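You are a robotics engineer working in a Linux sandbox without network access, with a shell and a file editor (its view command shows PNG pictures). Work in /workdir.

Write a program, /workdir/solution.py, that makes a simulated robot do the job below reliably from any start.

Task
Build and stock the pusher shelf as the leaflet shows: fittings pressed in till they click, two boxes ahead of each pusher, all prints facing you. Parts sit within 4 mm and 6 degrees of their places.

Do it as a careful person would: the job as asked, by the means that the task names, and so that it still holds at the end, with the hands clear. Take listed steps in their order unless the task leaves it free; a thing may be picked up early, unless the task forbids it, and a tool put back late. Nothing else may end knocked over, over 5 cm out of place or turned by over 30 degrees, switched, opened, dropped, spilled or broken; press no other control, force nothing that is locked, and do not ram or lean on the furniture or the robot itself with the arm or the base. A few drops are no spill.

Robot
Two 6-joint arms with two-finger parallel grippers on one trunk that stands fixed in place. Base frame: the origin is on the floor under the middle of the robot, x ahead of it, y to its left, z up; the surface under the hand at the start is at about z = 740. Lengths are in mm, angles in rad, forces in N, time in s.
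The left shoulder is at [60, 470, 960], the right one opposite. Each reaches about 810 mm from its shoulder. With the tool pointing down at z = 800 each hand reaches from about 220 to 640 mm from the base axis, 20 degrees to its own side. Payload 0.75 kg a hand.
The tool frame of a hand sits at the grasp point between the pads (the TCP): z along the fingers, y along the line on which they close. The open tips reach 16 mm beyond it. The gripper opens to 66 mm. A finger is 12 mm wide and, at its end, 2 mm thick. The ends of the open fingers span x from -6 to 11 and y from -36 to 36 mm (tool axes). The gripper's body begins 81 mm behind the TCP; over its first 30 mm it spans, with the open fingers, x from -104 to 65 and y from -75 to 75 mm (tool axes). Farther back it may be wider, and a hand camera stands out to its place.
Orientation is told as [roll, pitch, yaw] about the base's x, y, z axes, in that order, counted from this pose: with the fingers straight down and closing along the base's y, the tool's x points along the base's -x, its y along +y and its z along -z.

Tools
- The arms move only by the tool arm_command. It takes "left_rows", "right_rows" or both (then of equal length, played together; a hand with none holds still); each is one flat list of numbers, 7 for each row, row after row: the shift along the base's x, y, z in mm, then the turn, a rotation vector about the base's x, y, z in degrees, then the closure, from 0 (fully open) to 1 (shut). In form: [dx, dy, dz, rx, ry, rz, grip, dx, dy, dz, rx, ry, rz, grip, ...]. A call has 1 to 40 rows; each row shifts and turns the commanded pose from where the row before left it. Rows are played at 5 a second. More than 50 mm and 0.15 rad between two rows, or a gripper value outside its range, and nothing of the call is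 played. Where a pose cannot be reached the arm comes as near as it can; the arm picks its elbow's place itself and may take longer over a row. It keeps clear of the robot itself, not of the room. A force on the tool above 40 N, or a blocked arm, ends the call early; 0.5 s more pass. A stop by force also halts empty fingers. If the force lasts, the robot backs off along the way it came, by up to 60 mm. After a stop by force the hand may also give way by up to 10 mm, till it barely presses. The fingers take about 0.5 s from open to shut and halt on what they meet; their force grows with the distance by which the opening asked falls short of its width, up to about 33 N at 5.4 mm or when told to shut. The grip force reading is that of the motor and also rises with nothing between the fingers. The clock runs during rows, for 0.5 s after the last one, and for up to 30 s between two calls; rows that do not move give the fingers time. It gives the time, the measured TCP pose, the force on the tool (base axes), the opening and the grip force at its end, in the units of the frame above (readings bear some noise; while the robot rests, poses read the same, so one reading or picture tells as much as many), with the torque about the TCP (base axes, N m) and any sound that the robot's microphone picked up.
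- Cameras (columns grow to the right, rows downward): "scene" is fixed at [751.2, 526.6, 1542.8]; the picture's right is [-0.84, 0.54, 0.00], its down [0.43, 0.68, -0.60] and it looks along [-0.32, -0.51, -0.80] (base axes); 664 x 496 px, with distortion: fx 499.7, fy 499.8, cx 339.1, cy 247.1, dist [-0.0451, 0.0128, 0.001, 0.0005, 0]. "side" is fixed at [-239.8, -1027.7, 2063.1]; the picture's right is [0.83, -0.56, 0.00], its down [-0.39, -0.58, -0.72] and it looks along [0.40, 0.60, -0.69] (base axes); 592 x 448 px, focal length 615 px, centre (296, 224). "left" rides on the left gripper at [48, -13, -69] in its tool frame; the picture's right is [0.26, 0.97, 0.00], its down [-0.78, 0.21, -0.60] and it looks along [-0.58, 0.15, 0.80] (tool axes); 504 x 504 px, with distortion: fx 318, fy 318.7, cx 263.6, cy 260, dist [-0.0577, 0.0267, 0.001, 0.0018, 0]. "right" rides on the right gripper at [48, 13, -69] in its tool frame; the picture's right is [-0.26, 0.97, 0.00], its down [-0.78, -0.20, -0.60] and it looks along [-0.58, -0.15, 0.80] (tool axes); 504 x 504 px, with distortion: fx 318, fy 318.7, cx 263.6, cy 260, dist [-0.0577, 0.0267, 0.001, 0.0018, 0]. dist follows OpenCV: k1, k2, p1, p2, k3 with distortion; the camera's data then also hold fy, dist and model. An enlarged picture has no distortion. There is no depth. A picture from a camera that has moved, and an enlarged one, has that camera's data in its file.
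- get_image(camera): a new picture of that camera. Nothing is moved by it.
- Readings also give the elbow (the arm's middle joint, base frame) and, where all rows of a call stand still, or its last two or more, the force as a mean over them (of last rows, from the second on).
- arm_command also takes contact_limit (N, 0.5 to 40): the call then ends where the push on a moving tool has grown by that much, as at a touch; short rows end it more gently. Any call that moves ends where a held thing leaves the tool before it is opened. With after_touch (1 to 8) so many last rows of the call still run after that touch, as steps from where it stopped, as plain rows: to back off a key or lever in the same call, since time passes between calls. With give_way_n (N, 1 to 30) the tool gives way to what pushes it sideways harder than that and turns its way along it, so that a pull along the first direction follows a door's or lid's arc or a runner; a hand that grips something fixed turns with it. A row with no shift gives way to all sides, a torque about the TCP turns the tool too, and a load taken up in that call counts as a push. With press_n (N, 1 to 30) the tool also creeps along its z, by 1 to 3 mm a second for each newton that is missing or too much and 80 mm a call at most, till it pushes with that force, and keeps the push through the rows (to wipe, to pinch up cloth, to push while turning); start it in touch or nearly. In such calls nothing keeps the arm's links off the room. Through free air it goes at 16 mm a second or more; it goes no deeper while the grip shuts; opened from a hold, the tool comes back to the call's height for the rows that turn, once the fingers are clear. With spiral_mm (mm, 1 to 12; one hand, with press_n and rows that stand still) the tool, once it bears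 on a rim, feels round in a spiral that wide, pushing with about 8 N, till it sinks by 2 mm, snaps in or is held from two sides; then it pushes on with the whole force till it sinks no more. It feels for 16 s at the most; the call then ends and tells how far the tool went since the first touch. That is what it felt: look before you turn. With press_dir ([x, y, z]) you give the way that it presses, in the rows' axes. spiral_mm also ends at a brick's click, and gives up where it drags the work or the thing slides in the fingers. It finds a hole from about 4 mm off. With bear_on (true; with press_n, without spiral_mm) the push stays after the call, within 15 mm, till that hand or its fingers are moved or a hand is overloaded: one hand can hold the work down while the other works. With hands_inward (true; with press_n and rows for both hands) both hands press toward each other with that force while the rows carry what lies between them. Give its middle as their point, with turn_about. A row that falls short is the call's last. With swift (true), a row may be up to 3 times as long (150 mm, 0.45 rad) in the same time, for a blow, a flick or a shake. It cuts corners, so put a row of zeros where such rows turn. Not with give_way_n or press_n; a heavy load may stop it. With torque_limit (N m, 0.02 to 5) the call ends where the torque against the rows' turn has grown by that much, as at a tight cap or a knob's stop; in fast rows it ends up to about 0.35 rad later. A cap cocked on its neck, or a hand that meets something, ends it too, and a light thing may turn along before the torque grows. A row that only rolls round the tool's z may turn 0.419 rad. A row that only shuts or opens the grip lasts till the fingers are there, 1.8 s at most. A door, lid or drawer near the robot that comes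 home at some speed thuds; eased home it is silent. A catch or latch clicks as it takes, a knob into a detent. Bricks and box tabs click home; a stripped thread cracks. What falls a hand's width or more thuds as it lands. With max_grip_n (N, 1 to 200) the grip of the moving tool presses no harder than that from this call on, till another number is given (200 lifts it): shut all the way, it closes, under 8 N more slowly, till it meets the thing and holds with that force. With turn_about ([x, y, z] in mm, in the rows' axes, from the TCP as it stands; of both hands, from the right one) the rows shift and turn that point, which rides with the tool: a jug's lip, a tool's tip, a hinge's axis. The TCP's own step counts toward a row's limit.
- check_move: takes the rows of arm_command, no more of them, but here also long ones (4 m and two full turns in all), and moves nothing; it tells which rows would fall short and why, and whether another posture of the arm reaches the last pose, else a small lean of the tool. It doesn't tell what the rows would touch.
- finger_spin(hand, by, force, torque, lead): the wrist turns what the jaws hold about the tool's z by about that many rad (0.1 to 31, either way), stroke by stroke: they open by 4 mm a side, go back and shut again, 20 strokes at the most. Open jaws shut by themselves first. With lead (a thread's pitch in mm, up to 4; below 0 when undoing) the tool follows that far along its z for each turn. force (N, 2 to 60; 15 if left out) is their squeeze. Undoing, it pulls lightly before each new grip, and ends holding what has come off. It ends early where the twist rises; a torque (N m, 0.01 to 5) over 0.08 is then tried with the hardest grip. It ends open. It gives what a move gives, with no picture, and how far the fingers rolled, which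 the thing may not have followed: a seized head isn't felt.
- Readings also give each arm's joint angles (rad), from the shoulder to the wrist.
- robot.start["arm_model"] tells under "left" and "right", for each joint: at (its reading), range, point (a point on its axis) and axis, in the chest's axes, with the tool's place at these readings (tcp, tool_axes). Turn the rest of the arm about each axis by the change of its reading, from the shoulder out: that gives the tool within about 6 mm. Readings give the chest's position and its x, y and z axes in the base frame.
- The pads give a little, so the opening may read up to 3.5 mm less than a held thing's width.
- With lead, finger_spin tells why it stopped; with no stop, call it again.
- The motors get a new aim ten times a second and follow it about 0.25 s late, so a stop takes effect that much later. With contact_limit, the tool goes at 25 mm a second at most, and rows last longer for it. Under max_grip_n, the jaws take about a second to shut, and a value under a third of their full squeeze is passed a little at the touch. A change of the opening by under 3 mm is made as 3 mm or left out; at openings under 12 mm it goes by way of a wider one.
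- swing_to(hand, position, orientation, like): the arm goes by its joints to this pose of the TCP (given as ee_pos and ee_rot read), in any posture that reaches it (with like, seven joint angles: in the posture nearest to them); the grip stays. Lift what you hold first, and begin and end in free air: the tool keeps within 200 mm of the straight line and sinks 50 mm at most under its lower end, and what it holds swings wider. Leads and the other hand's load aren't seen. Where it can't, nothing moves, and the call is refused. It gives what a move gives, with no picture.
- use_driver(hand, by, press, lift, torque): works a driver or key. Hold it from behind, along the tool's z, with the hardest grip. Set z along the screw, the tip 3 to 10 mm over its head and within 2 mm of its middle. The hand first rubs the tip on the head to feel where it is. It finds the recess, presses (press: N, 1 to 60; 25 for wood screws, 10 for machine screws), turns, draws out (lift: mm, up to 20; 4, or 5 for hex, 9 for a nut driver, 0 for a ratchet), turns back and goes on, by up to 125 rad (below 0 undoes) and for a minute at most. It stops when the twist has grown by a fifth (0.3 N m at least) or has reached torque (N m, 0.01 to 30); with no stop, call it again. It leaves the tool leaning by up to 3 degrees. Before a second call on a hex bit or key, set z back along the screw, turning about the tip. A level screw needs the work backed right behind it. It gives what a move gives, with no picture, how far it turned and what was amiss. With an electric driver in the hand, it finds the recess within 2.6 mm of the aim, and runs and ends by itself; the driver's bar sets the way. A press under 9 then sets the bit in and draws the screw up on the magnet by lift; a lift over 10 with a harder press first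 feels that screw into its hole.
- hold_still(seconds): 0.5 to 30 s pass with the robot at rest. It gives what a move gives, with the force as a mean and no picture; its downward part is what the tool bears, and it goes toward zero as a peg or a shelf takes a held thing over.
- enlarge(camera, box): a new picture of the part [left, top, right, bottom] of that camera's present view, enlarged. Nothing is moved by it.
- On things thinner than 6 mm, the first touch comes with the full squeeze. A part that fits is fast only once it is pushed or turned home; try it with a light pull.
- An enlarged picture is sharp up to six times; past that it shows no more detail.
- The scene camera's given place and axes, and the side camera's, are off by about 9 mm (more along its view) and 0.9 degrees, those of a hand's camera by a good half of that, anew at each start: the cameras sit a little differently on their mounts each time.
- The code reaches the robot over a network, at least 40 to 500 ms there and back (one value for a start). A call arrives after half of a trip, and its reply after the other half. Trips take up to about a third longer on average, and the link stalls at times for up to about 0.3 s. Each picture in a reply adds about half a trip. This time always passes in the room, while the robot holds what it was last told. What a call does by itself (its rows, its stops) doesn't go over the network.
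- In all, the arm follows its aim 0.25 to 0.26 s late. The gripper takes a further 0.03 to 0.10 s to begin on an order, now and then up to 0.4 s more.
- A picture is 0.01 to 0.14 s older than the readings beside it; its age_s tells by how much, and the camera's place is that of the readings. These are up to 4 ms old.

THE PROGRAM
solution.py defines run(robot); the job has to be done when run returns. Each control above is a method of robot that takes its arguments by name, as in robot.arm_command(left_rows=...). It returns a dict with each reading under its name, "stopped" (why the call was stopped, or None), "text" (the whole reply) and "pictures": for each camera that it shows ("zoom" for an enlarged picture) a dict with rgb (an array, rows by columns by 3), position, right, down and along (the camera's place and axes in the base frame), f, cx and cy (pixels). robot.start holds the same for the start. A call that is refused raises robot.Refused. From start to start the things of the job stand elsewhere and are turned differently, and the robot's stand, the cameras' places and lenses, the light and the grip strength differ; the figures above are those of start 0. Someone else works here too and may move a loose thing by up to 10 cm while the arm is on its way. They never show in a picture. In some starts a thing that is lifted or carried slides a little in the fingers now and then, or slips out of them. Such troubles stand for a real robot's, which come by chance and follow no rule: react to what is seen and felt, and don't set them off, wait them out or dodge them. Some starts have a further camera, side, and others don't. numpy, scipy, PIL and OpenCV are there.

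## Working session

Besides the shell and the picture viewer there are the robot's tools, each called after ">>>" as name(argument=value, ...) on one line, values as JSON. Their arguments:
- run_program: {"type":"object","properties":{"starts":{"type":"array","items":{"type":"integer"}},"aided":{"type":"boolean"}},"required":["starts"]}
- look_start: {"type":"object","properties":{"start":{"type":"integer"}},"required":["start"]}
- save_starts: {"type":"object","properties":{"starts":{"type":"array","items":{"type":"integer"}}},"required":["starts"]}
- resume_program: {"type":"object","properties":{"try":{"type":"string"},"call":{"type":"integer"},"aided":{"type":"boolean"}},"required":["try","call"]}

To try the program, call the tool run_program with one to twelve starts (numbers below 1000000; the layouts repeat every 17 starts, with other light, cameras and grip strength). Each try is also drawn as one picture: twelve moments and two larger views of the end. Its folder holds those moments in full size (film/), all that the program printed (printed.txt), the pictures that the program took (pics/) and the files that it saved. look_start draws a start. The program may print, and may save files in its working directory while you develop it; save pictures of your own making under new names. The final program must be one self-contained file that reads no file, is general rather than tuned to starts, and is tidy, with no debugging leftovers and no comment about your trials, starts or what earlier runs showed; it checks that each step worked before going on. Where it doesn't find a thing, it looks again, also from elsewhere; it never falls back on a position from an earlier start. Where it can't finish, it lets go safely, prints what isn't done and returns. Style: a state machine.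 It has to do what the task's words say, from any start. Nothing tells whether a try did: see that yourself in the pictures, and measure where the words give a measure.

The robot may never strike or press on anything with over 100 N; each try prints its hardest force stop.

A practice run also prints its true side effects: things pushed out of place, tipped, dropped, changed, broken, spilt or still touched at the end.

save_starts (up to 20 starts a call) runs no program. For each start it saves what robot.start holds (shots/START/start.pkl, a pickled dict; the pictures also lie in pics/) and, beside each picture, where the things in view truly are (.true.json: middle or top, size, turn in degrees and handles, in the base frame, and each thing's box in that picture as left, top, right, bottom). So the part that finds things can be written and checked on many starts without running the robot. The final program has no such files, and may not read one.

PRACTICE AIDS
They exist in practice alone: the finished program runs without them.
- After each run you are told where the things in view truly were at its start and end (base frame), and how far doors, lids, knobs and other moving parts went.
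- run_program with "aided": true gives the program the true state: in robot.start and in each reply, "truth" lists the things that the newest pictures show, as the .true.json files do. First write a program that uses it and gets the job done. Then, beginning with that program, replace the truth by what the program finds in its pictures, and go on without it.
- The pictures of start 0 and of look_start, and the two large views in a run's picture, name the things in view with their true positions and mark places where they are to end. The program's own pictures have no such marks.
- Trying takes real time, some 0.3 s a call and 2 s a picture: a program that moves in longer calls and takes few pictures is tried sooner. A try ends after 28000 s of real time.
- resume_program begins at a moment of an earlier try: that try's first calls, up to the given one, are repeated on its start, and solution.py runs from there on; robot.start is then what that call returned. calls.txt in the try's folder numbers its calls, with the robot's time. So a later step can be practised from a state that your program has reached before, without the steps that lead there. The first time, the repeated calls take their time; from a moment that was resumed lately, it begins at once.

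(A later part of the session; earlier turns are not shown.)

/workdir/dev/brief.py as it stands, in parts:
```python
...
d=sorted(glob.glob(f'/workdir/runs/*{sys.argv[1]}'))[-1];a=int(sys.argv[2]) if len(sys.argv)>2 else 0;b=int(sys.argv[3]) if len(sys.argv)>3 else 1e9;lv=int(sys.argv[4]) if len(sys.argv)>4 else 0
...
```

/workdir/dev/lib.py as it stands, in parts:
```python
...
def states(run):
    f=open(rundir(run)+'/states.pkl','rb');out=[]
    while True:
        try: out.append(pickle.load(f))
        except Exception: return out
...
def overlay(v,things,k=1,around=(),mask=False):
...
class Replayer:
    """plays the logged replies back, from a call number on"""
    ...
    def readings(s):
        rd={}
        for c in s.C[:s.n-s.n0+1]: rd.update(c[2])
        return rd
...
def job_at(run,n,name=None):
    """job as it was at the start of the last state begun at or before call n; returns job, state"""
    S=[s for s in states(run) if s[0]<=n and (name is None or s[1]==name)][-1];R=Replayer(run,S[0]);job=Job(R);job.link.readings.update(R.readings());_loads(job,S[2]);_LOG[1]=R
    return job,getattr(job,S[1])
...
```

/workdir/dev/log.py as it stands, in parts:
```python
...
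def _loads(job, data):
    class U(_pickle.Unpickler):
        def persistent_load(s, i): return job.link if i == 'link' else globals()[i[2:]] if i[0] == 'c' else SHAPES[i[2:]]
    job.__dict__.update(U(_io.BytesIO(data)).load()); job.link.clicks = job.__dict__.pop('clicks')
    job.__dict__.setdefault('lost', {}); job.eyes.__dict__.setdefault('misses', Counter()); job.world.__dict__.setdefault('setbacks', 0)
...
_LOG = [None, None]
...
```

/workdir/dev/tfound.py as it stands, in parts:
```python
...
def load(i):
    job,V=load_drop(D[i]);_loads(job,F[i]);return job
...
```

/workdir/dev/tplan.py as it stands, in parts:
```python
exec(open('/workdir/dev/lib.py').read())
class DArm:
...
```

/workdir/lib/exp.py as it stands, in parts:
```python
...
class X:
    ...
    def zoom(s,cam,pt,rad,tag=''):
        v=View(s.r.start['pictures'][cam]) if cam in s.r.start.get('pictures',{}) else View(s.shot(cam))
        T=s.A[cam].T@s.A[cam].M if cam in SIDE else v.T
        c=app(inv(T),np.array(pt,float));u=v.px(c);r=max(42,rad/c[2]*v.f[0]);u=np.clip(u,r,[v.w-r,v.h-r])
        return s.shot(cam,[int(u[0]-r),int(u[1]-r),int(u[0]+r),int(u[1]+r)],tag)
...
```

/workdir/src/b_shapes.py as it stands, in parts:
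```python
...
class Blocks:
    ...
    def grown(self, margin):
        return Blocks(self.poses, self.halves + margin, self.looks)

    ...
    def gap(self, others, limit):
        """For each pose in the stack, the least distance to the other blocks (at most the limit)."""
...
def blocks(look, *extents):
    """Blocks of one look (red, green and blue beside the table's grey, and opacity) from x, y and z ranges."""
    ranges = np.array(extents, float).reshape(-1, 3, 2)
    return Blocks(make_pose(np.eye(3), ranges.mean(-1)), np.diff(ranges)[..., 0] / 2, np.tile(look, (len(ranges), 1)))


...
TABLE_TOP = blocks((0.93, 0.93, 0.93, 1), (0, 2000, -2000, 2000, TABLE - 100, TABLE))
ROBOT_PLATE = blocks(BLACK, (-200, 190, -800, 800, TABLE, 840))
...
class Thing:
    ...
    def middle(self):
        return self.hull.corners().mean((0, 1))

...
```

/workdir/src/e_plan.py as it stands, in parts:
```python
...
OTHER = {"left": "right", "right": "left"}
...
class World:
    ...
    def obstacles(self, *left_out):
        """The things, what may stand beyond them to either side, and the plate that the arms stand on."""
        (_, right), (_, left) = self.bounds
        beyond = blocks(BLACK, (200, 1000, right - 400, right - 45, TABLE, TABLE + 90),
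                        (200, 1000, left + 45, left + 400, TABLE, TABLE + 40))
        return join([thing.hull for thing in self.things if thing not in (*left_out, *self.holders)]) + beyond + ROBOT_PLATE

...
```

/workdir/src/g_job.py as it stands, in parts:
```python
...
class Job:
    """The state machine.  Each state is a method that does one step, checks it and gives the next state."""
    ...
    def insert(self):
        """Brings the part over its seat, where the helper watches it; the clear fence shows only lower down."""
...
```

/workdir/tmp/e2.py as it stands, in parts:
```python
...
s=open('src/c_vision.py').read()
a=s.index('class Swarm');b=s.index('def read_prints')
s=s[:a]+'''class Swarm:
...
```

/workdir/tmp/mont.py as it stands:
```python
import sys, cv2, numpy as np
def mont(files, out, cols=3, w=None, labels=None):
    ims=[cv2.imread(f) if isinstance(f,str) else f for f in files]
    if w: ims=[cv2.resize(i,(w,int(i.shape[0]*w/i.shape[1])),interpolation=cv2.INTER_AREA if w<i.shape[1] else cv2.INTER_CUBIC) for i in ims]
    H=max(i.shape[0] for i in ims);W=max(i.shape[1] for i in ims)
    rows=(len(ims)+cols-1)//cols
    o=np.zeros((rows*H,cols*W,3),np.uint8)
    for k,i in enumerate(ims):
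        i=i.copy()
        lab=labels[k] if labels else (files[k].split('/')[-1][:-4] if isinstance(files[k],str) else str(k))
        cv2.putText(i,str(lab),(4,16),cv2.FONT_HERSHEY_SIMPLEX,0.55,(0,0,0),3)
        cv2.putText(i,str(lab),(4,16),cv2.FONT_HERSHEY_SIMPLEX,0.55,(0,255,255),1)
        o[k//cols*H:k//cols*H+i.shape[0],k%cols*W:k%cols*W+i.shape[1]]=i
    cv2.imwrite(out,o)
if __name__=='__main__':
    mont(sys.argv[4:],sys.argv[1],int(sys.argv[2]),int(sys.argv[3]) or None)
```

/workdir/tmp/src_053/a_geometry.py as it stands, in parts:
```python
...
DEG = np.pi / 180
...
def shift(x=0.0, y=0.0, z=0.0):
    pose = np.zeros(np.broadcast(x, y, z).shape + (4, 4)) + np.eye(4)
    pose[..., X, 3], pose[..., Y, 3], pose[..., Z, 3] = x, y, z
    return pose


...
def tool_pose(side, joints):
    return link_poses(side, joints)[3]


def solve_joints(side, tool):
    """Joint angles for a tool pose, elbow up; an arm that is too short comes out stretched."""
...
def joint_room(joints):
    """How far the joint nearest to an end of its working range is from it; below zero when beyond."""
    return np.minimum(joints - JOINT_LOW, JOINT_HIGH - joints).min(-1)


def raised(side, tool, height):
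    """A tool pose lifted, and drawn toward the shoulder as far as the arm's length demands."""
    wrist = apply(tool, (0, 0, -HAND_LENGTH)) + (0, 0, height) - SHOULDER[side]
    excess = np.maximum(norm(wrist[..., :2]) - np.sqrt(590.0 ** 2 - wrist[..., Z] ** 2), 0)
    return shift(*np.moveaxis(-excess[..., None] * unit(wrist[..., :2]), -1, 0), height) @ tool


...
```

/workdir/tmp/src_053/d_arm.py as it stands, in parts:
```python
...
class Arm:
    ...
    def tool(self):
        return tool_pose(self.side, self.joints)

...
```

```bash
cd /workdir; export OMP_NUM_THREADS=1 OPENBLAS_NUM_THREADS=1; for r in runs/053_* ; do python3 dev/brief.py $(basename $r) 0 9999 1 | awk -v r=$(basename $r) '/reach/{k=$4} (/check/||/press_home/||/fit_in/) && k=="strip"{printf "%s", $0} END{print ""}' | sed 's/ h[0-9]//g; s/ P[0-9-]*@/ @/g' | rev | cut -c1-230 | rev; done
```

```text
bash: rev: command not found
bash: rev: command not found
bash: rev: command not found
bash: rev: command not found
bash: rev: command not found
bash: rev: command not found
bash: rev: command not found
bash: rev: command not found
bash: rev: command not found
bash: rev: command not found
bash: rev: command not found
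bash: rev: command not found
bash: rev: command not found
bash: rev: command not found
bash: rev: command not found
bash: rev: command not found
bash: rev: command not found
bash: rev: command not found
bash: rev: command not found
bash: rev: command not found
bash: rev: command not found
bash: rev: command not found
bash: rev: command not found
bash: rev: command not found
```

```bash
cd /workdir; export OMP_NUM_THREADS=1 OPENBLAS_NUM_THREADS=1; for r in runs/053_* ; do python3 dev/brief.py $(basename $r) 0 9999 1 | awk -v r=$(basename $r) '/reach/{k=$4} (/check/||/press_home/||/fit_in/) && k=="strip"{printf "%s", $0} END{print ""}' | sed 's/ h[0-9]//g; s/ P[0-9-]*@/ @/g' | tail -c 190; done
```

```text
 891:fit_in S[1.3 -2.5 11.8 13.4 0 -0.5] @33.8 S[-1.3 0.2 5.5 14.5 0.3 0.1] 908:check S[-0.2 1.6 1.5 6.3 -0.1 -0.1] 913:press_home @48.3 @47.9 922:check S[-0.5 1.6 1.5 6.2 0 0]
[-2.4 -1.6 14.1 14.3 0.7 1.3] S[0.4 -2.3 13.2 14 0.2 -0.1] @32.6 S[1.6 0.9 3.5 14.8 -0.4 -0.9] 884:check S[-0.3 1.4 1.5 5.9 -0.1 0] 889:press_home @47.0 898:check S[-0.6 1.6 1.5 6.5 -0.1 0]
[-3.4 -7.7 18.8 13.8 -0.5 -0.5] S[1.5 -2.3 13.6 13.8 -0.5 -0.4] S[2.4 1.6 4.4 14.6 1.5 0.1] 876:check S[0.3 1.1 1.8 5.9 0 0] 881:press_home @47.0 @46.7 890:check S[-0.3 1.2 1.8 5.8 0.2 0.3]
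 932:fit_in S[0.2 -4.6 14.4 13.6 -0.2 -0.2] S[-3.4 -7.6 15.9 15.4 -0.8 -1.3] S[2.4 2.9 11 14 0.3 1.5] @28.6 S[-2.3 0.1 4.3 14 0.6 0.7] 967:check S[-0.4 1.3 1.7 2.3 -0.1 -0.1]
.2 -0.9] S[-1.5 -3.8 16.3 14.1 0.3 0.3] S[-0.3 -2.2 13.2 15 -0.1 0] @36.0 S[3.8 2.4 0.6 15.2 0 0.3] 944:check S[-0.2 1.2 1.6 5.7 0 0] 949:press_home @46.5 958:check S[0.2 1.3 1.7 5.7 0 0.1]
1.8 -1.6 13.3 14.4 -0.2 1.1] S[1.6 -2.2 13.5 14 0.1 0.1] @31.1 @30.1 S[-0.3 2.3 3.4 14.7 0.5 0.4] 909:check S[-0.2 1.3 1.4 6 0 0.1] 914:press_home @46.2 @45.7 923:check S[0 1.5 1.3 6 0 0.1]
] S[-1 -3.5 14.3 14.4 -0.2 0.3] S[-0.8 -1.2 14.3 15.2 -0.1 0.1] S[-6.3 2.9 10.7 15.7 0.3 -0.5] S[1.3 -2 12.5 14.1 -0.3 -0.1] @33.9 S[0.6 1.3 5 14.1 0.3 -0.2] 889:check S[-0.1 1 1.4 5.2 0 0]
3 12.9 -0.1 -0.5] S[0.1 -1.4 11.5 13.5 0.3 -0.1] @35.5 S[-4.8 0.6 8.6 13.9 1.7 -0.3] S[1.3 -1.4 13.5 13.4 0.1 -0.1] @32.0 S[0.3 1.7 4.6 14.4 -0.2 -0.3] 1057:check S[0.2 1.5 1 4.8 -0.1 -0.1]
4] S[-0.5 1.3 7.6 13.5 1.2 -0.4] S[2.1 -1.8 13.1 13.8 -0.1 0.4] S[-0.4 1.4 7.6 14.4 1.2 -0.3] S[2.4 -2.1 13.4 14 0.4 0.5] @30.5 S[0.2 1.6 4.4 14.1 -0.1 -0.3] 951:check S[-0.3 1 1.4 5.1 0 0]
 959:fit_in S[0.8 -1.7 14.3 12.8 0.1 -0.3] @35.0 S[-1.5 0.1 5.4 13.4 0.2 0] 971:check S[-0.4 2.3 1 6.1 -0.3 -0.4] 976:press_home @48.6 984:check S[-0.4 1.6 1.5 6.4 -0.2 -0.2]
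0.3 -3.2 13.8 13.7 0.2 0.2] S[0.7 -1.8 13.1 14.1 0.3 -0.1] @33.4 S[3 3 0.5 14.5 0.1 0.2] 921:check S[-0.5 1.3 1.5 6 0.2 0.2] 926:press_home @46.5 @46.3 934:check S[-0.5 1.3 1.7 6.2 0.1 0.1]
S[1.5 -1.6 12.8 13.5 -0.2 -0.3] S[0.8 -1.9 12.3 13.6 -0.1 -0.2] S[-0.2 1.5 5.1 14.2 0.3 -0.2] 1067:check S[-0.2 0.8 1.9 5.5 0 0] 1072:press_home @46.4 1080:check S[-0.3 1.5 1.7 6.3 0.1 0.1]
```

```bash
cd /workdir; export OMP_NUM_THREADS=1 OPENBLAS_NUM_THREADS=1; ls runs | sed 's/_start.*//' | uniq -c | tr '\n' ' '; echo; grep -l -i "strip" runs/0[0-3]*/solution.py | sed 's/runs.//; s/.solution.py//' | tr '\n' ' '; echo; for r in runs/04[2-7]*; do [ -f $r/log.txt ] && python3 dev/brief.py $(basename $r) 0 9999 1 | awk -v r=$(basename $r) '/reach/{k=$4} (/check/||/press_home/) && k=="strip"{printf "%s %s\n", r, $0}' | sed 's/ h[0-9]//g' | cut -c1-200; done; python3 -c "
import json,glob
f=sorted(glob.glob('/workdir/shots/0/pics/*.true.json'))[0];d=json.load(open(f));print(d.keys());print([t for t in d['things'] if 'strip' in t['name'] or 'fence' in t['name']])"; ls runs/053_start100 runs/053_start100/film; ls runs/053_start100/pics | grep -v "[0-9]_\(left\|right\|zoom\)\.\(png\|json\)" | head
```

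```text
      1 002       1 003       1 004       4 005       1 006       1 007       1 008       1 009       1 010       1 011       1 012       1 013       1 014       1 015       1 016       1 017       1 018       1 019       1 020       1 021       1 022       1 023       1 024       1 025       1 026       1 027       1 028       1 029       1 030       1 031       1 032       1 033       1 034       1 035       1 036       1 037       1 038       9 039       9 040       4 041       3 042       1 043       4 044       8 045      12 046      10 047      10 048       1 049      12 050       8 052      12 053 
032_start0 033_start0 034_start0 035_start0 036_start0 
044_start4  182:press_home P12@45.1 P15@45.0 P19@44.7 P25@44.5 P30@44.4 P32@44.5
045_start2  1010:press_home P13@48.5 P17@48.5 P21@48.3 P27@48.1 P34@47.8
045_start4  166:press_home P9@43.3 P14@43.2 P19@43.3 P24@43.3 P29@43.3 P32@43.3 P37@43.3 !!press_home the price strip does not click
045_start6  993:press_home P14@48.5 P17@48.5 P22@48.8 P28@48.6 P33@48.5
046_start32  999:check S[-1.2 -0.1 2 5.7 0.1 0.2]
046_start32  1002:press_home P7@44.3 P13@44.1
046_start32  1011:check S[0 0.9 1.1 4.7 -0.1 -0.1]
dict_keys(['time_s', 'things'])
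[{'name': 'price strip', 'centre': [288.0, -48.0, 764.0], 'size': [180.0, 3.0, 36.0], 'yaw': -84.0, 'tilt': 0, 'foot_top_z': [746.0, 782.0]}, {'name': 'front fence', 'centre': [328.0, -44.0, 771.0], 'size': [180.0, 4.0, 55.0], 'yaw': -84.0, 'tilt': 0, 'foot_top_z': [744.0, 799.0], 'box': [-3, 8, 195, 56]}]
runs/053_start100:
calls.pkl
calls.txt
film
film.png
log.txt
pics
printed.txt
solution.py
states.pkl

runs/053_start100/film:
00_0s.png
01_36s.png
02_94s.png
03_171s.png
04_283s.png
05_390s.png
06_605s.png
07_839s.png
08_1035s.png
09_1210s.png
10_1494s.png
11_1685s.png
000_scene.json
000_scene.png
000_side.json
000_side.png
```

```bash
cd /workdir; export OMP_NUM_THREADS=1 OPENBLAS_NUM_THREADS=1; ls runs/002*/pics runs/003*/pics | head -40; ls pics | head; for r in runs/03[2-8]*; do echo "== $r $(ls $r | tr '\n' ' ')"; grep -i -m3 "tilt" $r/printed.txt $r/*.txt 2>/dev/null | cut -c1-200; done
```

```text
runs/002_start0/pics:
000_left.json
000_left.png
000_right.json
000_right.png
000_scene.json
000_scene.png
000_side.json
000_side.png
001_zoom.json
001_zoom.png
002_zoom.json
002_zoom.png
003_zoom.json
003_zoom.png
004_zoom.json
004_zoom.png
005_zoom.json
005_zoom.png
006_zoom.json
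006_zoom.png
007_zoom.json
007_zoom.png
008_zoom.json
008_zoom.png

runs/003_start0/pics:
000_left.json
000_left.png
000_right.json
000_right.png
000_scene.json
000_scene.png
000_side.json
000_side.png
003_right.json
003_right.png
004_zoom.json
004_zoom.png
005_zoom.json
== runs/032_start0 calls.txt film film.png log.pkl pics printed.txt solution.py 
== runs/033_start0 calls.txt film film.png log.pkl pics printed.txt solution.py 
== runs/034_start0 calls.txt film film.png log.pkl pics printed.txt solution.py 
== runs/035_start0 calls.txt film film.png log.pkl pics printed.txt solution.py 
== runs/036_start0 calls.txt film film.png log.pkl pics printed.txt solution.py 
== runs/037_start0 calls.txt film film.png log.pkl pics printed.txt solution.py 
== runs/038_start0 calls.txt film film.png log.pkl pics printed.txt solution.py 
```

```bash
cd /workdir; export OMP_NUM_THREADS=1 OPENBLAS_NUM_THREADS=1; ls runs/003_start0/pics/*zoom.png runs/004_start0/pics/*zoom.png | tr '\n' ' '; for r in runs/03[2-6]*; do echo "== $r"; head -c 1500 $r/printed.txt; done; python3 - <<'EOF'
import cv2,glob,numpy as np
fs=sorted(glob.glob('/workdir/runs/003_start0/pics/*zoom.png'))
ims=[cv2.resize(cv2.imread(f),(300,300)) for f in fs]
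for im,f in zip(ims,fs): cv2.putText(im,f[-12:-9],(3,14),0,.5,(0,0,255),1)
ims+=[ims[0]*0]*(-len(ims)%4);cv2.imwrite('/workdir/tmp/a.png',np.vstack([np.hstack(ims[i:i+4]) for i in range(0,len(ims),4)]))
EOF
```

```text
runs/003_start0/pics/004_zoom.png runs/003_start0/pics/005_zoom.png runs/003_start0/pics/006_zoom.png runs/003_start0/pics/008_zoom.png runs/004_start0/pics/004_zoom.png runs/004_start0/pics/005_zoom.png runs/004_start0/pics/006_zoom.png runs/004_start0/pics/008_zoom.png runs/004_start0/pics/011_zoom.png runs/004_start0/pics/015_zoom.png runs/004_start0/pics/016_zoom.png runs/004_start0/pics/017_zoom.png runs/004_start0/pics/018_zoom.png runs/004_start0/pics/019_zoom.png runs/004_start0/pics/020_zoom.png runs/004_start0/pics/021_zoom.png runs/004_start0/pics/022_zoom.png runs/004_start0/pics/026_zoom.png runs/004_start0/pics/027_zoom.png runs/004_start0/pics/032_zoom.png runs/004_start0/pics/033_zoom.png runs/004_start0/pics/034_zoom.png runs/004_start0/pics/035_zoom.png runs/004_start0/pics/041_zoom.png runs/004_start0/pics/042_zoom.png runs/004_start0/pics/047_zoom.png runs/004_start0/pics/051_zoom.png runs/004_start0/pics/056_zoom.png runs/004_start0/pics/063_zoom.png runs/004_start0/pics/069_zoom.png == runs/032_start0
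fine [ 1.7  1.5 -7.1  0.1] [-0.2 -1.2 -3.2  0. ] [ 0.2 -0.8 -1.3 -0.1] [-1.2  0.9 -0.5  0. ] [0.3 0.7 0. ]
1.9 [ 1.24  0.35 32.89]
fine [ 0.2  1.1 -8.7  0.4] [ 1.8  1.8 -0.4  0.2] [-0.7 -0.1 -0.2 -0.4] [-0.1 -0.   0.7 -0.2] [-0.1  0.3 -0.2]
[-13.96 -87.08  45.47] [1.1 2.2 1.2] 1.9 ([-15.5, -85.7, 36.0], 1, 13)
== runs/033_start0
[-12.55 -86.73  40.67] [-0.8 -3.5  3.8] 1.9 ([-14.5, -85.8, 31.0], 1, 14)
[-12.08 -86.16  39.78] [-0.9 -2.9  2.6] 1.9 ([-13.5, -84.8, 28.0], 0, 14)
[-11.64 -85.96  37.48] [1.1 1.5 6.2] 1.9 ([-13.5, -84.8, 28.0], 0, 14)
[-11.85 -85.44  36.09] [-2.4 -4.3  9.3] 1.9 ([-13.5, -83.8, 26.0], 0, 14)
[-12.16 -85.19  35.58] [-4.  -5.7 10.4] 1.9 ([-13.5, -83.8, 26.0], 0, 13)
[-12.12 -84.74  34.78] [-3.4 -5.2 16.1] 1.9 ([-13.5, -83.8, 25.0], 0, 13)
[-12.24 -84.23  33.39] [ 0.  -1.3 18.7] 1.9 ([-14.5, -83.8, 24.0], 0, 12)
[-12.22 -83.83  32.48] [-1.7 -3.1 21.3] 1.9 ([-13.4, -82.8, 23.0], 0, 11)
[-12.13 -83.51  32.08] [ 0.9  2.7 27.3] 1.9 ([-13.4, -82.8, 23.0], 0, 11)
[-12.16 -83.64  31.98] [ 0.8  3.3 31. ] 1.9 ([-13.4, -82.8, 23.0], 0, 11)
[-12.17 -83.87  31.68] [-0.4 -2.3 31.7] 1.9 ([-13.4, -82.8, 23.0], 0, 11)
   truth deck ([490.0, -30.0, 748.0], -89.0, 0)
== runs/034_start0
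[-12.13 -84.57  33.88] [-2.3 -3.2 13.5] 1.9 ([-13.5, -83.8, 24.0], 0, 12)
[-12.14 -83.66  32.19] [-0.9  0.1  1.4] 9.9 ([-13.4, -81.8, 23.0], 0, 5)
[  -9.54 -104.31  108.22] [ 0.3 -0.6 -2.9] 9.9 ([-13.4, -81.8, 23.0], 0, 4)
fine [  7.2   2.4 -18.6   0.7] [ 1.9  1.3 -5.6 -0.2] [-0.7  0.1 -1.4 -0.1] [-0.3 -0.4  0.5  0.4] [-0.3  0.   0.3]
[-14.35 -81.68  44.45] [-4.1 -6.   1.2] 0.0 ([-13.4, -81.8, 23.0], 0, 4)
[-14.91 -81.52  42.66] [0.4 2.9 4.6] 0.0 ([-13.4, -81.8, 23.0], 0, 4)
[-15.05 -81.76  42.37] [ 1.4  2.1 11. ] 0.0 ([-14.4, -81.8, 23.0], 0, 5)
[-15.15 -82.63  42.17] [-0.8 -1.9 15. ] 0.0 ([-13.4, -81.8, 23.0], 0, 7)
[-15.16 -82.83  42.07] [ 0.1  1.7 17. ] 0.0 ([-13.4, -81.8, 23.0], 0, 7)
[-14.75 -83.6   42.17] [-2.1 -0.4 23. ] 0.0 ([-13.4, -82.8, 23.0], 0, 8)
[-14.79 -83.72  41.98] [ 0.3  1.5 29.6] 0.0 ([-13.4, -82.8, 23.0], 0, 9)
[-14.8  -83.95  41.88] [-1.6 -3.2 33.5] 0.0 ([-13.4, -82.8, 23.0], 0, 9)
fine [ 0.8  0.5 -6.8  0.4] [ 0.8  0.1 -1.5 -0.3] [2.  0.6 1.1 0.1] [-0.5 -1.1  1.9  0.4] [0.2 0.5 0.3]
0.8 [-0.46 -0.36 72.95]
fine [ -3.3  -2.2 -10.9   0.2] [-0.1 -0.2 -3.8 -0.4] [ 1.   0.8  0.1 -0.2] [ 0.9  0.6  1.1 -0. ] [-0.4 -0.1  1.3  0.1] [ 0.  -0.4  1.4  0.1] [ 0.  -0.4  0.1]
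== runs/035_start0
[-14.77 -81.53  44.56] [-4.5 -5.8  1.5] 0.0 ([-13.4, -81.8, 23.0], 0, 4)
[-15.51 -81.11  42.76] [1.4 1.9 5.4] 0.0 ([-13.4, -81.8, 23.0], 0, 5)
[-15.47 -81.1   42.56] [-0.3  1.1 10.3] 0.0 ([-13.4, -81.8, 23.0], 0, 5)
[-15.46 -79.79  42.56] [ 1.3  2.5 14.6] 0.0 ([-13.4, -80.8, 23.0], 0, 1)
[-15.21 -81.62  42.36] [-1.9  0.9 15.4] 0.0 ([-13.4, -81.8, 23.0], 0, 6)
[-15.39 -80.76  42.36] [ 0.7  1.8 17.7] 0.0 ([-13.4, -81.8, 23.0], 0, 4)
[-15.4  -80.22  42.36] [-2.8  1.5 23.9] 0.0 ([-13.4, -80.8, 23.0], 0, 3)
[-15.4  -80.22  42.26] [-2.3  0.2 27.7] 0.0 ([-13.4, -80.8, 23.0], 0, 3)
[-15.39 -81.28  42.16] [-6.1 -4.2 29.6] 0.0 ([-13.4, -81.8, 23.0], 0, 5)
== runs/036_start0
[ 98.09 -74.61  84.22] [1.7 0.4 4.4]
[ 98.48 -73.99  84.02] [ 1.4 -0.4 10. ]
[ 98.7 -73.7  83.6] [-3.2 -2.8 15. ] 0.8
[ 98.6 -73.6  83.5] [-1.8 -3.5 21.1] 0.8
[ 98.7 -73.5  83.5] [-1.7 -4.4 21.7] 0.8
[ 98.7 -73.1  83.2] [ 0.2 -1.  30.1] 0.8
   14 {'right hand out of reach, approached as far as the arm can': 'row 12 (row 12: the arm would meet the other arm; short by 10.0 mm and 0.14 rad)'}
fine [  5.9  -0.4 -19.8   0.5] [ 0.   2.5 -5.   0. ] [-0.1 -0.6 -2.8  0.1] [-1.5 -0.9 -1.8 -0.1] [-0.2 -0.1 -0.1]
[-14.88 -77.99  46.76] [-1.8 -3.2  1.4] 0.0 ([-14.4, -79.8, 23.0], 0, 4)
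[-14.88 -78.36  44.86] [1.8 1.7 1.7] 0.0 ([-14.4, -79.8, 23.0], 0, 4)
[-13.84 -78.73  42.46] [-2.4 -3.4  5.8] 0.0 ([-14.4, -79.8, 23.0], 0, 4)
[-13.66 -80.05  42.37] [-0.9 -1.  10.1] 0.0 ([-14.4, -79.8, 23.0], 0, 2)
[-13.68 -79.71  42.27] [ 1.4  3.2 15.5] 0.0 ([-14.4, -79.8, 23.0], 0, 3)
[-14.01 -82.01  41.97] [ 0.8  2.6 18.7] 0.0 ([-14.4, -80.8, 23.0], 0, 2)
[-13.87 -83.44  41.76] [-2.2 -0.2 20.7] 0.0 ([-14.4, -81.8, 23.0], 0, 6)
[-13.68 -84.15  41.66] [-0.5  0.4 24.9] 0.0 ([-14.4, -81.8, 23.0], 0, 6)
[-13.73 -84.74  41.48] [-4.8 -3.6 29.3] 0.0 ([-14.4, -81.8, 23.0], 0, 8)
[-13.64 -84.88  41.38] [-2.6 -2.2 33.1] 0.0 ([-13.4, -81.8, 23.0], 0, 8)
[-13.62 -85.13  41.28] [-5.1 -5.6 35.9] 0.0 ([-13.4, -82.8, 23.0], 0, 8)
   40 {'stopped': 'stopped in row 2 (right hand): the force on the tool passed its limit at 40 N (the reading'}
[-12.31 -84.32  42.17] [ 0.9 -0.5  0.4] 0.0 ([-14.4, -80.8, 23.0], 0, 3)
```

View /workdir/tmp/a.png

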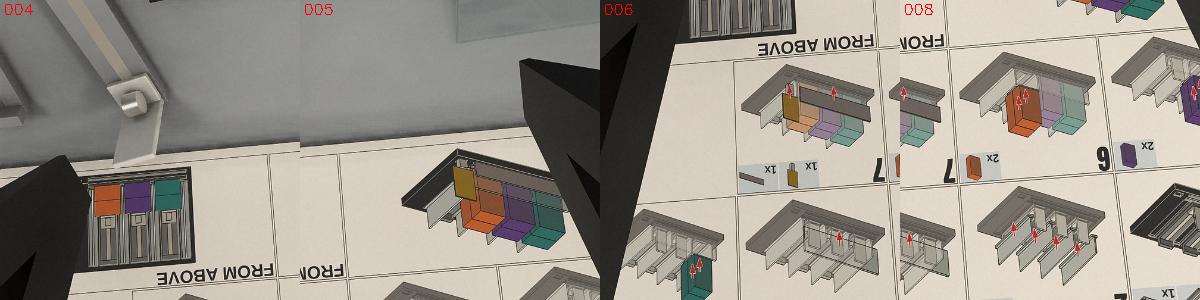

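```bash
cd /workdir; export OMP_NUM_THREADS=1 OPENBLAS_NUM_THREADS=1; python3 - <<'EOF'
exec(open('/workdir/dev/lib.py').read())
job,st=job_at('053_start96',410,'insert')
S=[s for s in states('053_start96') if s[0]==410];print([s[1] for s in S])
R=Replayer('053_start96',410);job=Job(R);job.link.readings.update(R.readings());_loads(job,S[0][2]);_LOG[1]=R
w=job.world;arm=job.builder;inner=w.route
def route(a,g):
    r=inner(a,g);ob=w.obstacles()+TABLE_TOP+w.arms[OTHER[a.side]].blocks().grown(20)
    print(a.side,tool_pose(a.side,a.joints)[:3,3],tool_pose(a.side,g)[:3,3],a.joints,g,a.blocks(np.array([a.joints,g])).gap(ob,25),r is not None,joint_room(a.joints),joint_room(g))
    if r is None:
        for t in w.things: print(t.kind,t.middle,a.blocks(np.array([a.joints,g])).gap(t.hull,40))
        print('plate',a.blocks(np.array([a.joints,g])).gap(ROBOT_PLATE,40))
        for back,h in ((0,40),(0,90),(0,150),(80,0),(80,70)):
            j=solve_joints(a.side,raised(a.side,a.tool@shift(z=-back),h));print(back,h,joint_room(j),a.blocks(np.linspace(a.joints,j,6)).gap(ob,25))
    return r
w.route=route
try: job.insert()
except Exception as e: print(repr(e))
EOF
sed -n 1,12p runs/053_start103/log.txt | cut -c1-200; grep -n "^     [a-z]" runs/053_start103/log.txt | head -22
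```

```text
['insert', 'recover']
right [ 281.3 -148.   833.8] [ 468.9 -105.5  899.5] [ 0.9  0.3  2.   0.1  0.7 -0.7] [ 0.8  0.7  1.1 -0.1  1.3  0.8] [ 6.4 25. ] False 0.4991723617641899 0.4690337443533922
deck [485.  -91.5 748. ] [40. 40.]
purple [375.6 235.  781. ] [40. 40.]
orange [525.7 291.3 781. ] [40. 40.]
teal [299.4 224.6 781. ] [40. 40.]
stand [343.2  58.4 747.5] [35. 40.]
orange [ 329.5 -238.8  781. ] [24.9 40. ]
teal [ 320. -109.  781.] [ 6.4 40. ]
purple [271.2  39.7 781. ] [40. 40.]
fence [363.5  88.3 771.5] [40. 40.]
strip [323.5  88.6 764. ] [40. 40.]
flag [342.3 -53.6 778.5] [40. 40.]
divider [601.2 365.8 745.7] [40. 40.]
divider [493.1   6.7 764.5] [40. 40.]
divider [ 281.5 -123.9  800.7] [-5. 40.]
divider [519.5 179.8 745.7] [40. 40.]
track [477.  -21.3 766.8] [40. 40.]
track [ 477.  -133.5  766.8] [40. 40.]
track [477.  -77.4 766.8] [40. 40.]
leaflet [801.8 -37.7 868.8] [40. 40.]
plate [40. 40.]
0 40 0.6214708479325387 [6.4 6.2 6.1 6.1 6.2 6.4]
0 90 0.7784015501437851 [ 6.4  5.5  5.  18.7 25.  25. ]
0 150 0.8601528835249677 [ 6.4  3.8 23.3 25.  25.  25. ]
80 0 0.7368799080831805 [ 6.4  5.8  5.6 12.9 25.  25. ]
80 70 0.8678573875580238 [ 6.4  4.  23.6 25.  25.  25. ]
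right [ 281.3 -148.   833.8] [ 468.9 -105.5  899.5] [ 0.9  0.3  2.   0.1  0.7 -0.7] [ 0.8  0.7  1.1 -0.1  1.3  0.8] [ 6.4 25. ] False 0.4991723617641899 0.4690337443533922
deck [485.  -91.5 748. ] [40. 40.]
purple [375.6 235.  781. ] [40. 40.]
orange [525.7 291.3 781. ] [40. 40.]
teal [299.4 224.6 781. ] [40. 40.]
stand [343.2  58.4 747.5] [35. 40.]
orange [ 329.5 -238.8  781. ] [24.9 40. ]
teal [ 320. -109.  781.] [ 6.4 40. ]
purple [271.2  39.7 781. ] [40. 40.]
fence [363.5  88.3 771.5] [40. 40.]
strip [323.5  88.6 764. ] [40. 40.]
flag [342.3 -53.6 778.5] [40. 40.]
divider [601.2 365.8 745.7] [40. 40.]
divider [493.1   6.7 764.5] [40. 40.]
divider [ 281.5 -123.9  800.7] [-5. 40.]
divider [519.5 179.8 745.7] [40. 40.]
track [477.  -21.3 766.8] [40. 40.]
track [ 477.  -133.5  766.8] [40. 40.]
track [477.  -77.4 766.8] [40. 40.]
leaflet [801.8 -37.7 868.8] [40. 40.]
plate [40. 40.]
0 40 0.6214708479325387 [6.4 6.2 6.1 6.1 6.2 6.4]
0 90 0.7784015501437851 [ 6.4  5.5  5.  18.7 25.  25. ]
0 150 0.8601528835249677 [ 6.4  3.8 23.3 25.  25.  25. ]
80 0 0.7368799080831805 [ 6.4  5.8  5.6 12.9 25.  25. ]
80 70 0.8678573875580238 [ 6.4  4.  23.6 25.  25.  25. ]
Trouble('the right arm has no free way')
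[0 t=0] calibrate 
[14 t=18] survey 
  TROUBLE in survey the stand and the boxes are not all to be seen
[64 t=106] recover 
[64 t=106] calibrate 
[78 t=152] survey 
     deck [509.  118.5 748. ] -88 
     purple [312.5 331.5 781. ] 152 
     purple [297.  -79.9 781. ] -125 
     teal [ 416.6 -164.   781. ] 177 
     stand [355.6 117.3 747.5] -92 
     teal [419.9 392.2 781. ] 82 
7:     deck [509.  118.5 748. ] -88 
8:     purple [312.5 331.5 781. ] 152 
9:     purple [297.  -79.9 781. ] -125 
10:     teal [ 416.6 -164.   781. ] 177 
11:     stand [355.6 117.3 747.5] -92 
12:     teal [419.9 392.2 781. ] 82 
13:     orange [ 404.4 -114.9  781. ] 2 
14:     orange [632.2 363.  781. ] 168 
15:     fence [376.7 146.6 771.5] -92 
16:     strip [336.7 148.  764. ] -92 
17:     flag [351.6   5.4 778.5] -92 
18:     divider [602.6 299.  753.5] -91 
19:     divider [641.8 133.1 745.7] -176 
20:     divider [640.5 475.3 745.7] -100 
21:     divider [318.4 455.  745.7] -126 
22:     track [524.9 -48.9 755.8] -98 
23:     track [ 609.1 -122.9  755.8] 84 
24:     track [ 559.4 -224.9  755.8] -126 
25:     leaflet [788.4 137.7 868.8] -89 
26:     offsets [array([-1.4, -0.4, -0.1,  2.8, -0.4,  1.4]), array([-0.4,  0. , -0.4,  0.6, -0.7, -1.2])] cpu 36
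```

```bash
cd /workdir; export OMP_NUM_THREADS=1 OPENBLAS_NUM_THREADS=1; python3 - <<'EOF'
exec(open('/workdir/dev/lib.py').read())
job,st=job_at('053_start103',14,'survey');w=job.world;inner=job.eyes.find;V=[]
def find(views,wanted,*a,**k):
    inner(views,wanted,*a,**k);V[:]=views;print(dict(wanted),[(t.kind,t.middle[:2].round()) for t in w.things],[a.offsets/DEG for a in job.arms.values()])
job.eyes.find=find
try: st()
except Exception as e: print(repr(e))
ims=[cv2.resize(overlay(v,w.things),(300,300),interpolation=cv2.INTER_AREA) for v in V]
ims+=[ims[0]*0]*(-len(ims)%6);cv2.imwrite('/workdir/tmp/a.png',np.vstack([np.hstack(ims[i:i+6]) for i in range(0,len(ims),6)]))
EOF
```

```text
{'teal': 2, 'purple': 2, 'orange': 2, 'stand': 1} [('deck', array([507., 118.])), ('teal', array([418., 391.])), ('orange', array([631., 362.])), ('stand', array([354., 116.])), ('orange', array([ 401., -115.]))] [array([-1.3, -0.7,  0.2,  2.7, -0.5,  1.5]), array([ 0.5, -1.8,  2.1,  2.4, -0.4,  0.1])]
{'teal': 1, 'purple': 2} [('deck', array([507., 117.])), ('teal', array([418., 390.])), ('orange', array([631., 361.])), ('stand', array([353., 115.])), ('orange', array([ 401., -115.]))] [array([-1.2, -0.7,  0.4,  2.7, -0.7,  1.6]), array([ 0.4, -2.1,  3. ,  2.5, -1.1, -0. ])]
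{'teal': 1, 'purple': 2} [('deck', array([510., 121.])), ('teal', array([418., 393.])), ('orange', array([632., 365.])), ('stand', array([356., 118.])), ('orange', array([ 406., -113.]))] [array([-1.6, -0.7,  0.3,  2.7, -0.7,  1.7]), array([ 0.4, -2. ,  3.1,  2.3, -1.5, -0.4])]
Trouble('the stand and the boxes are not all to be seen')
```

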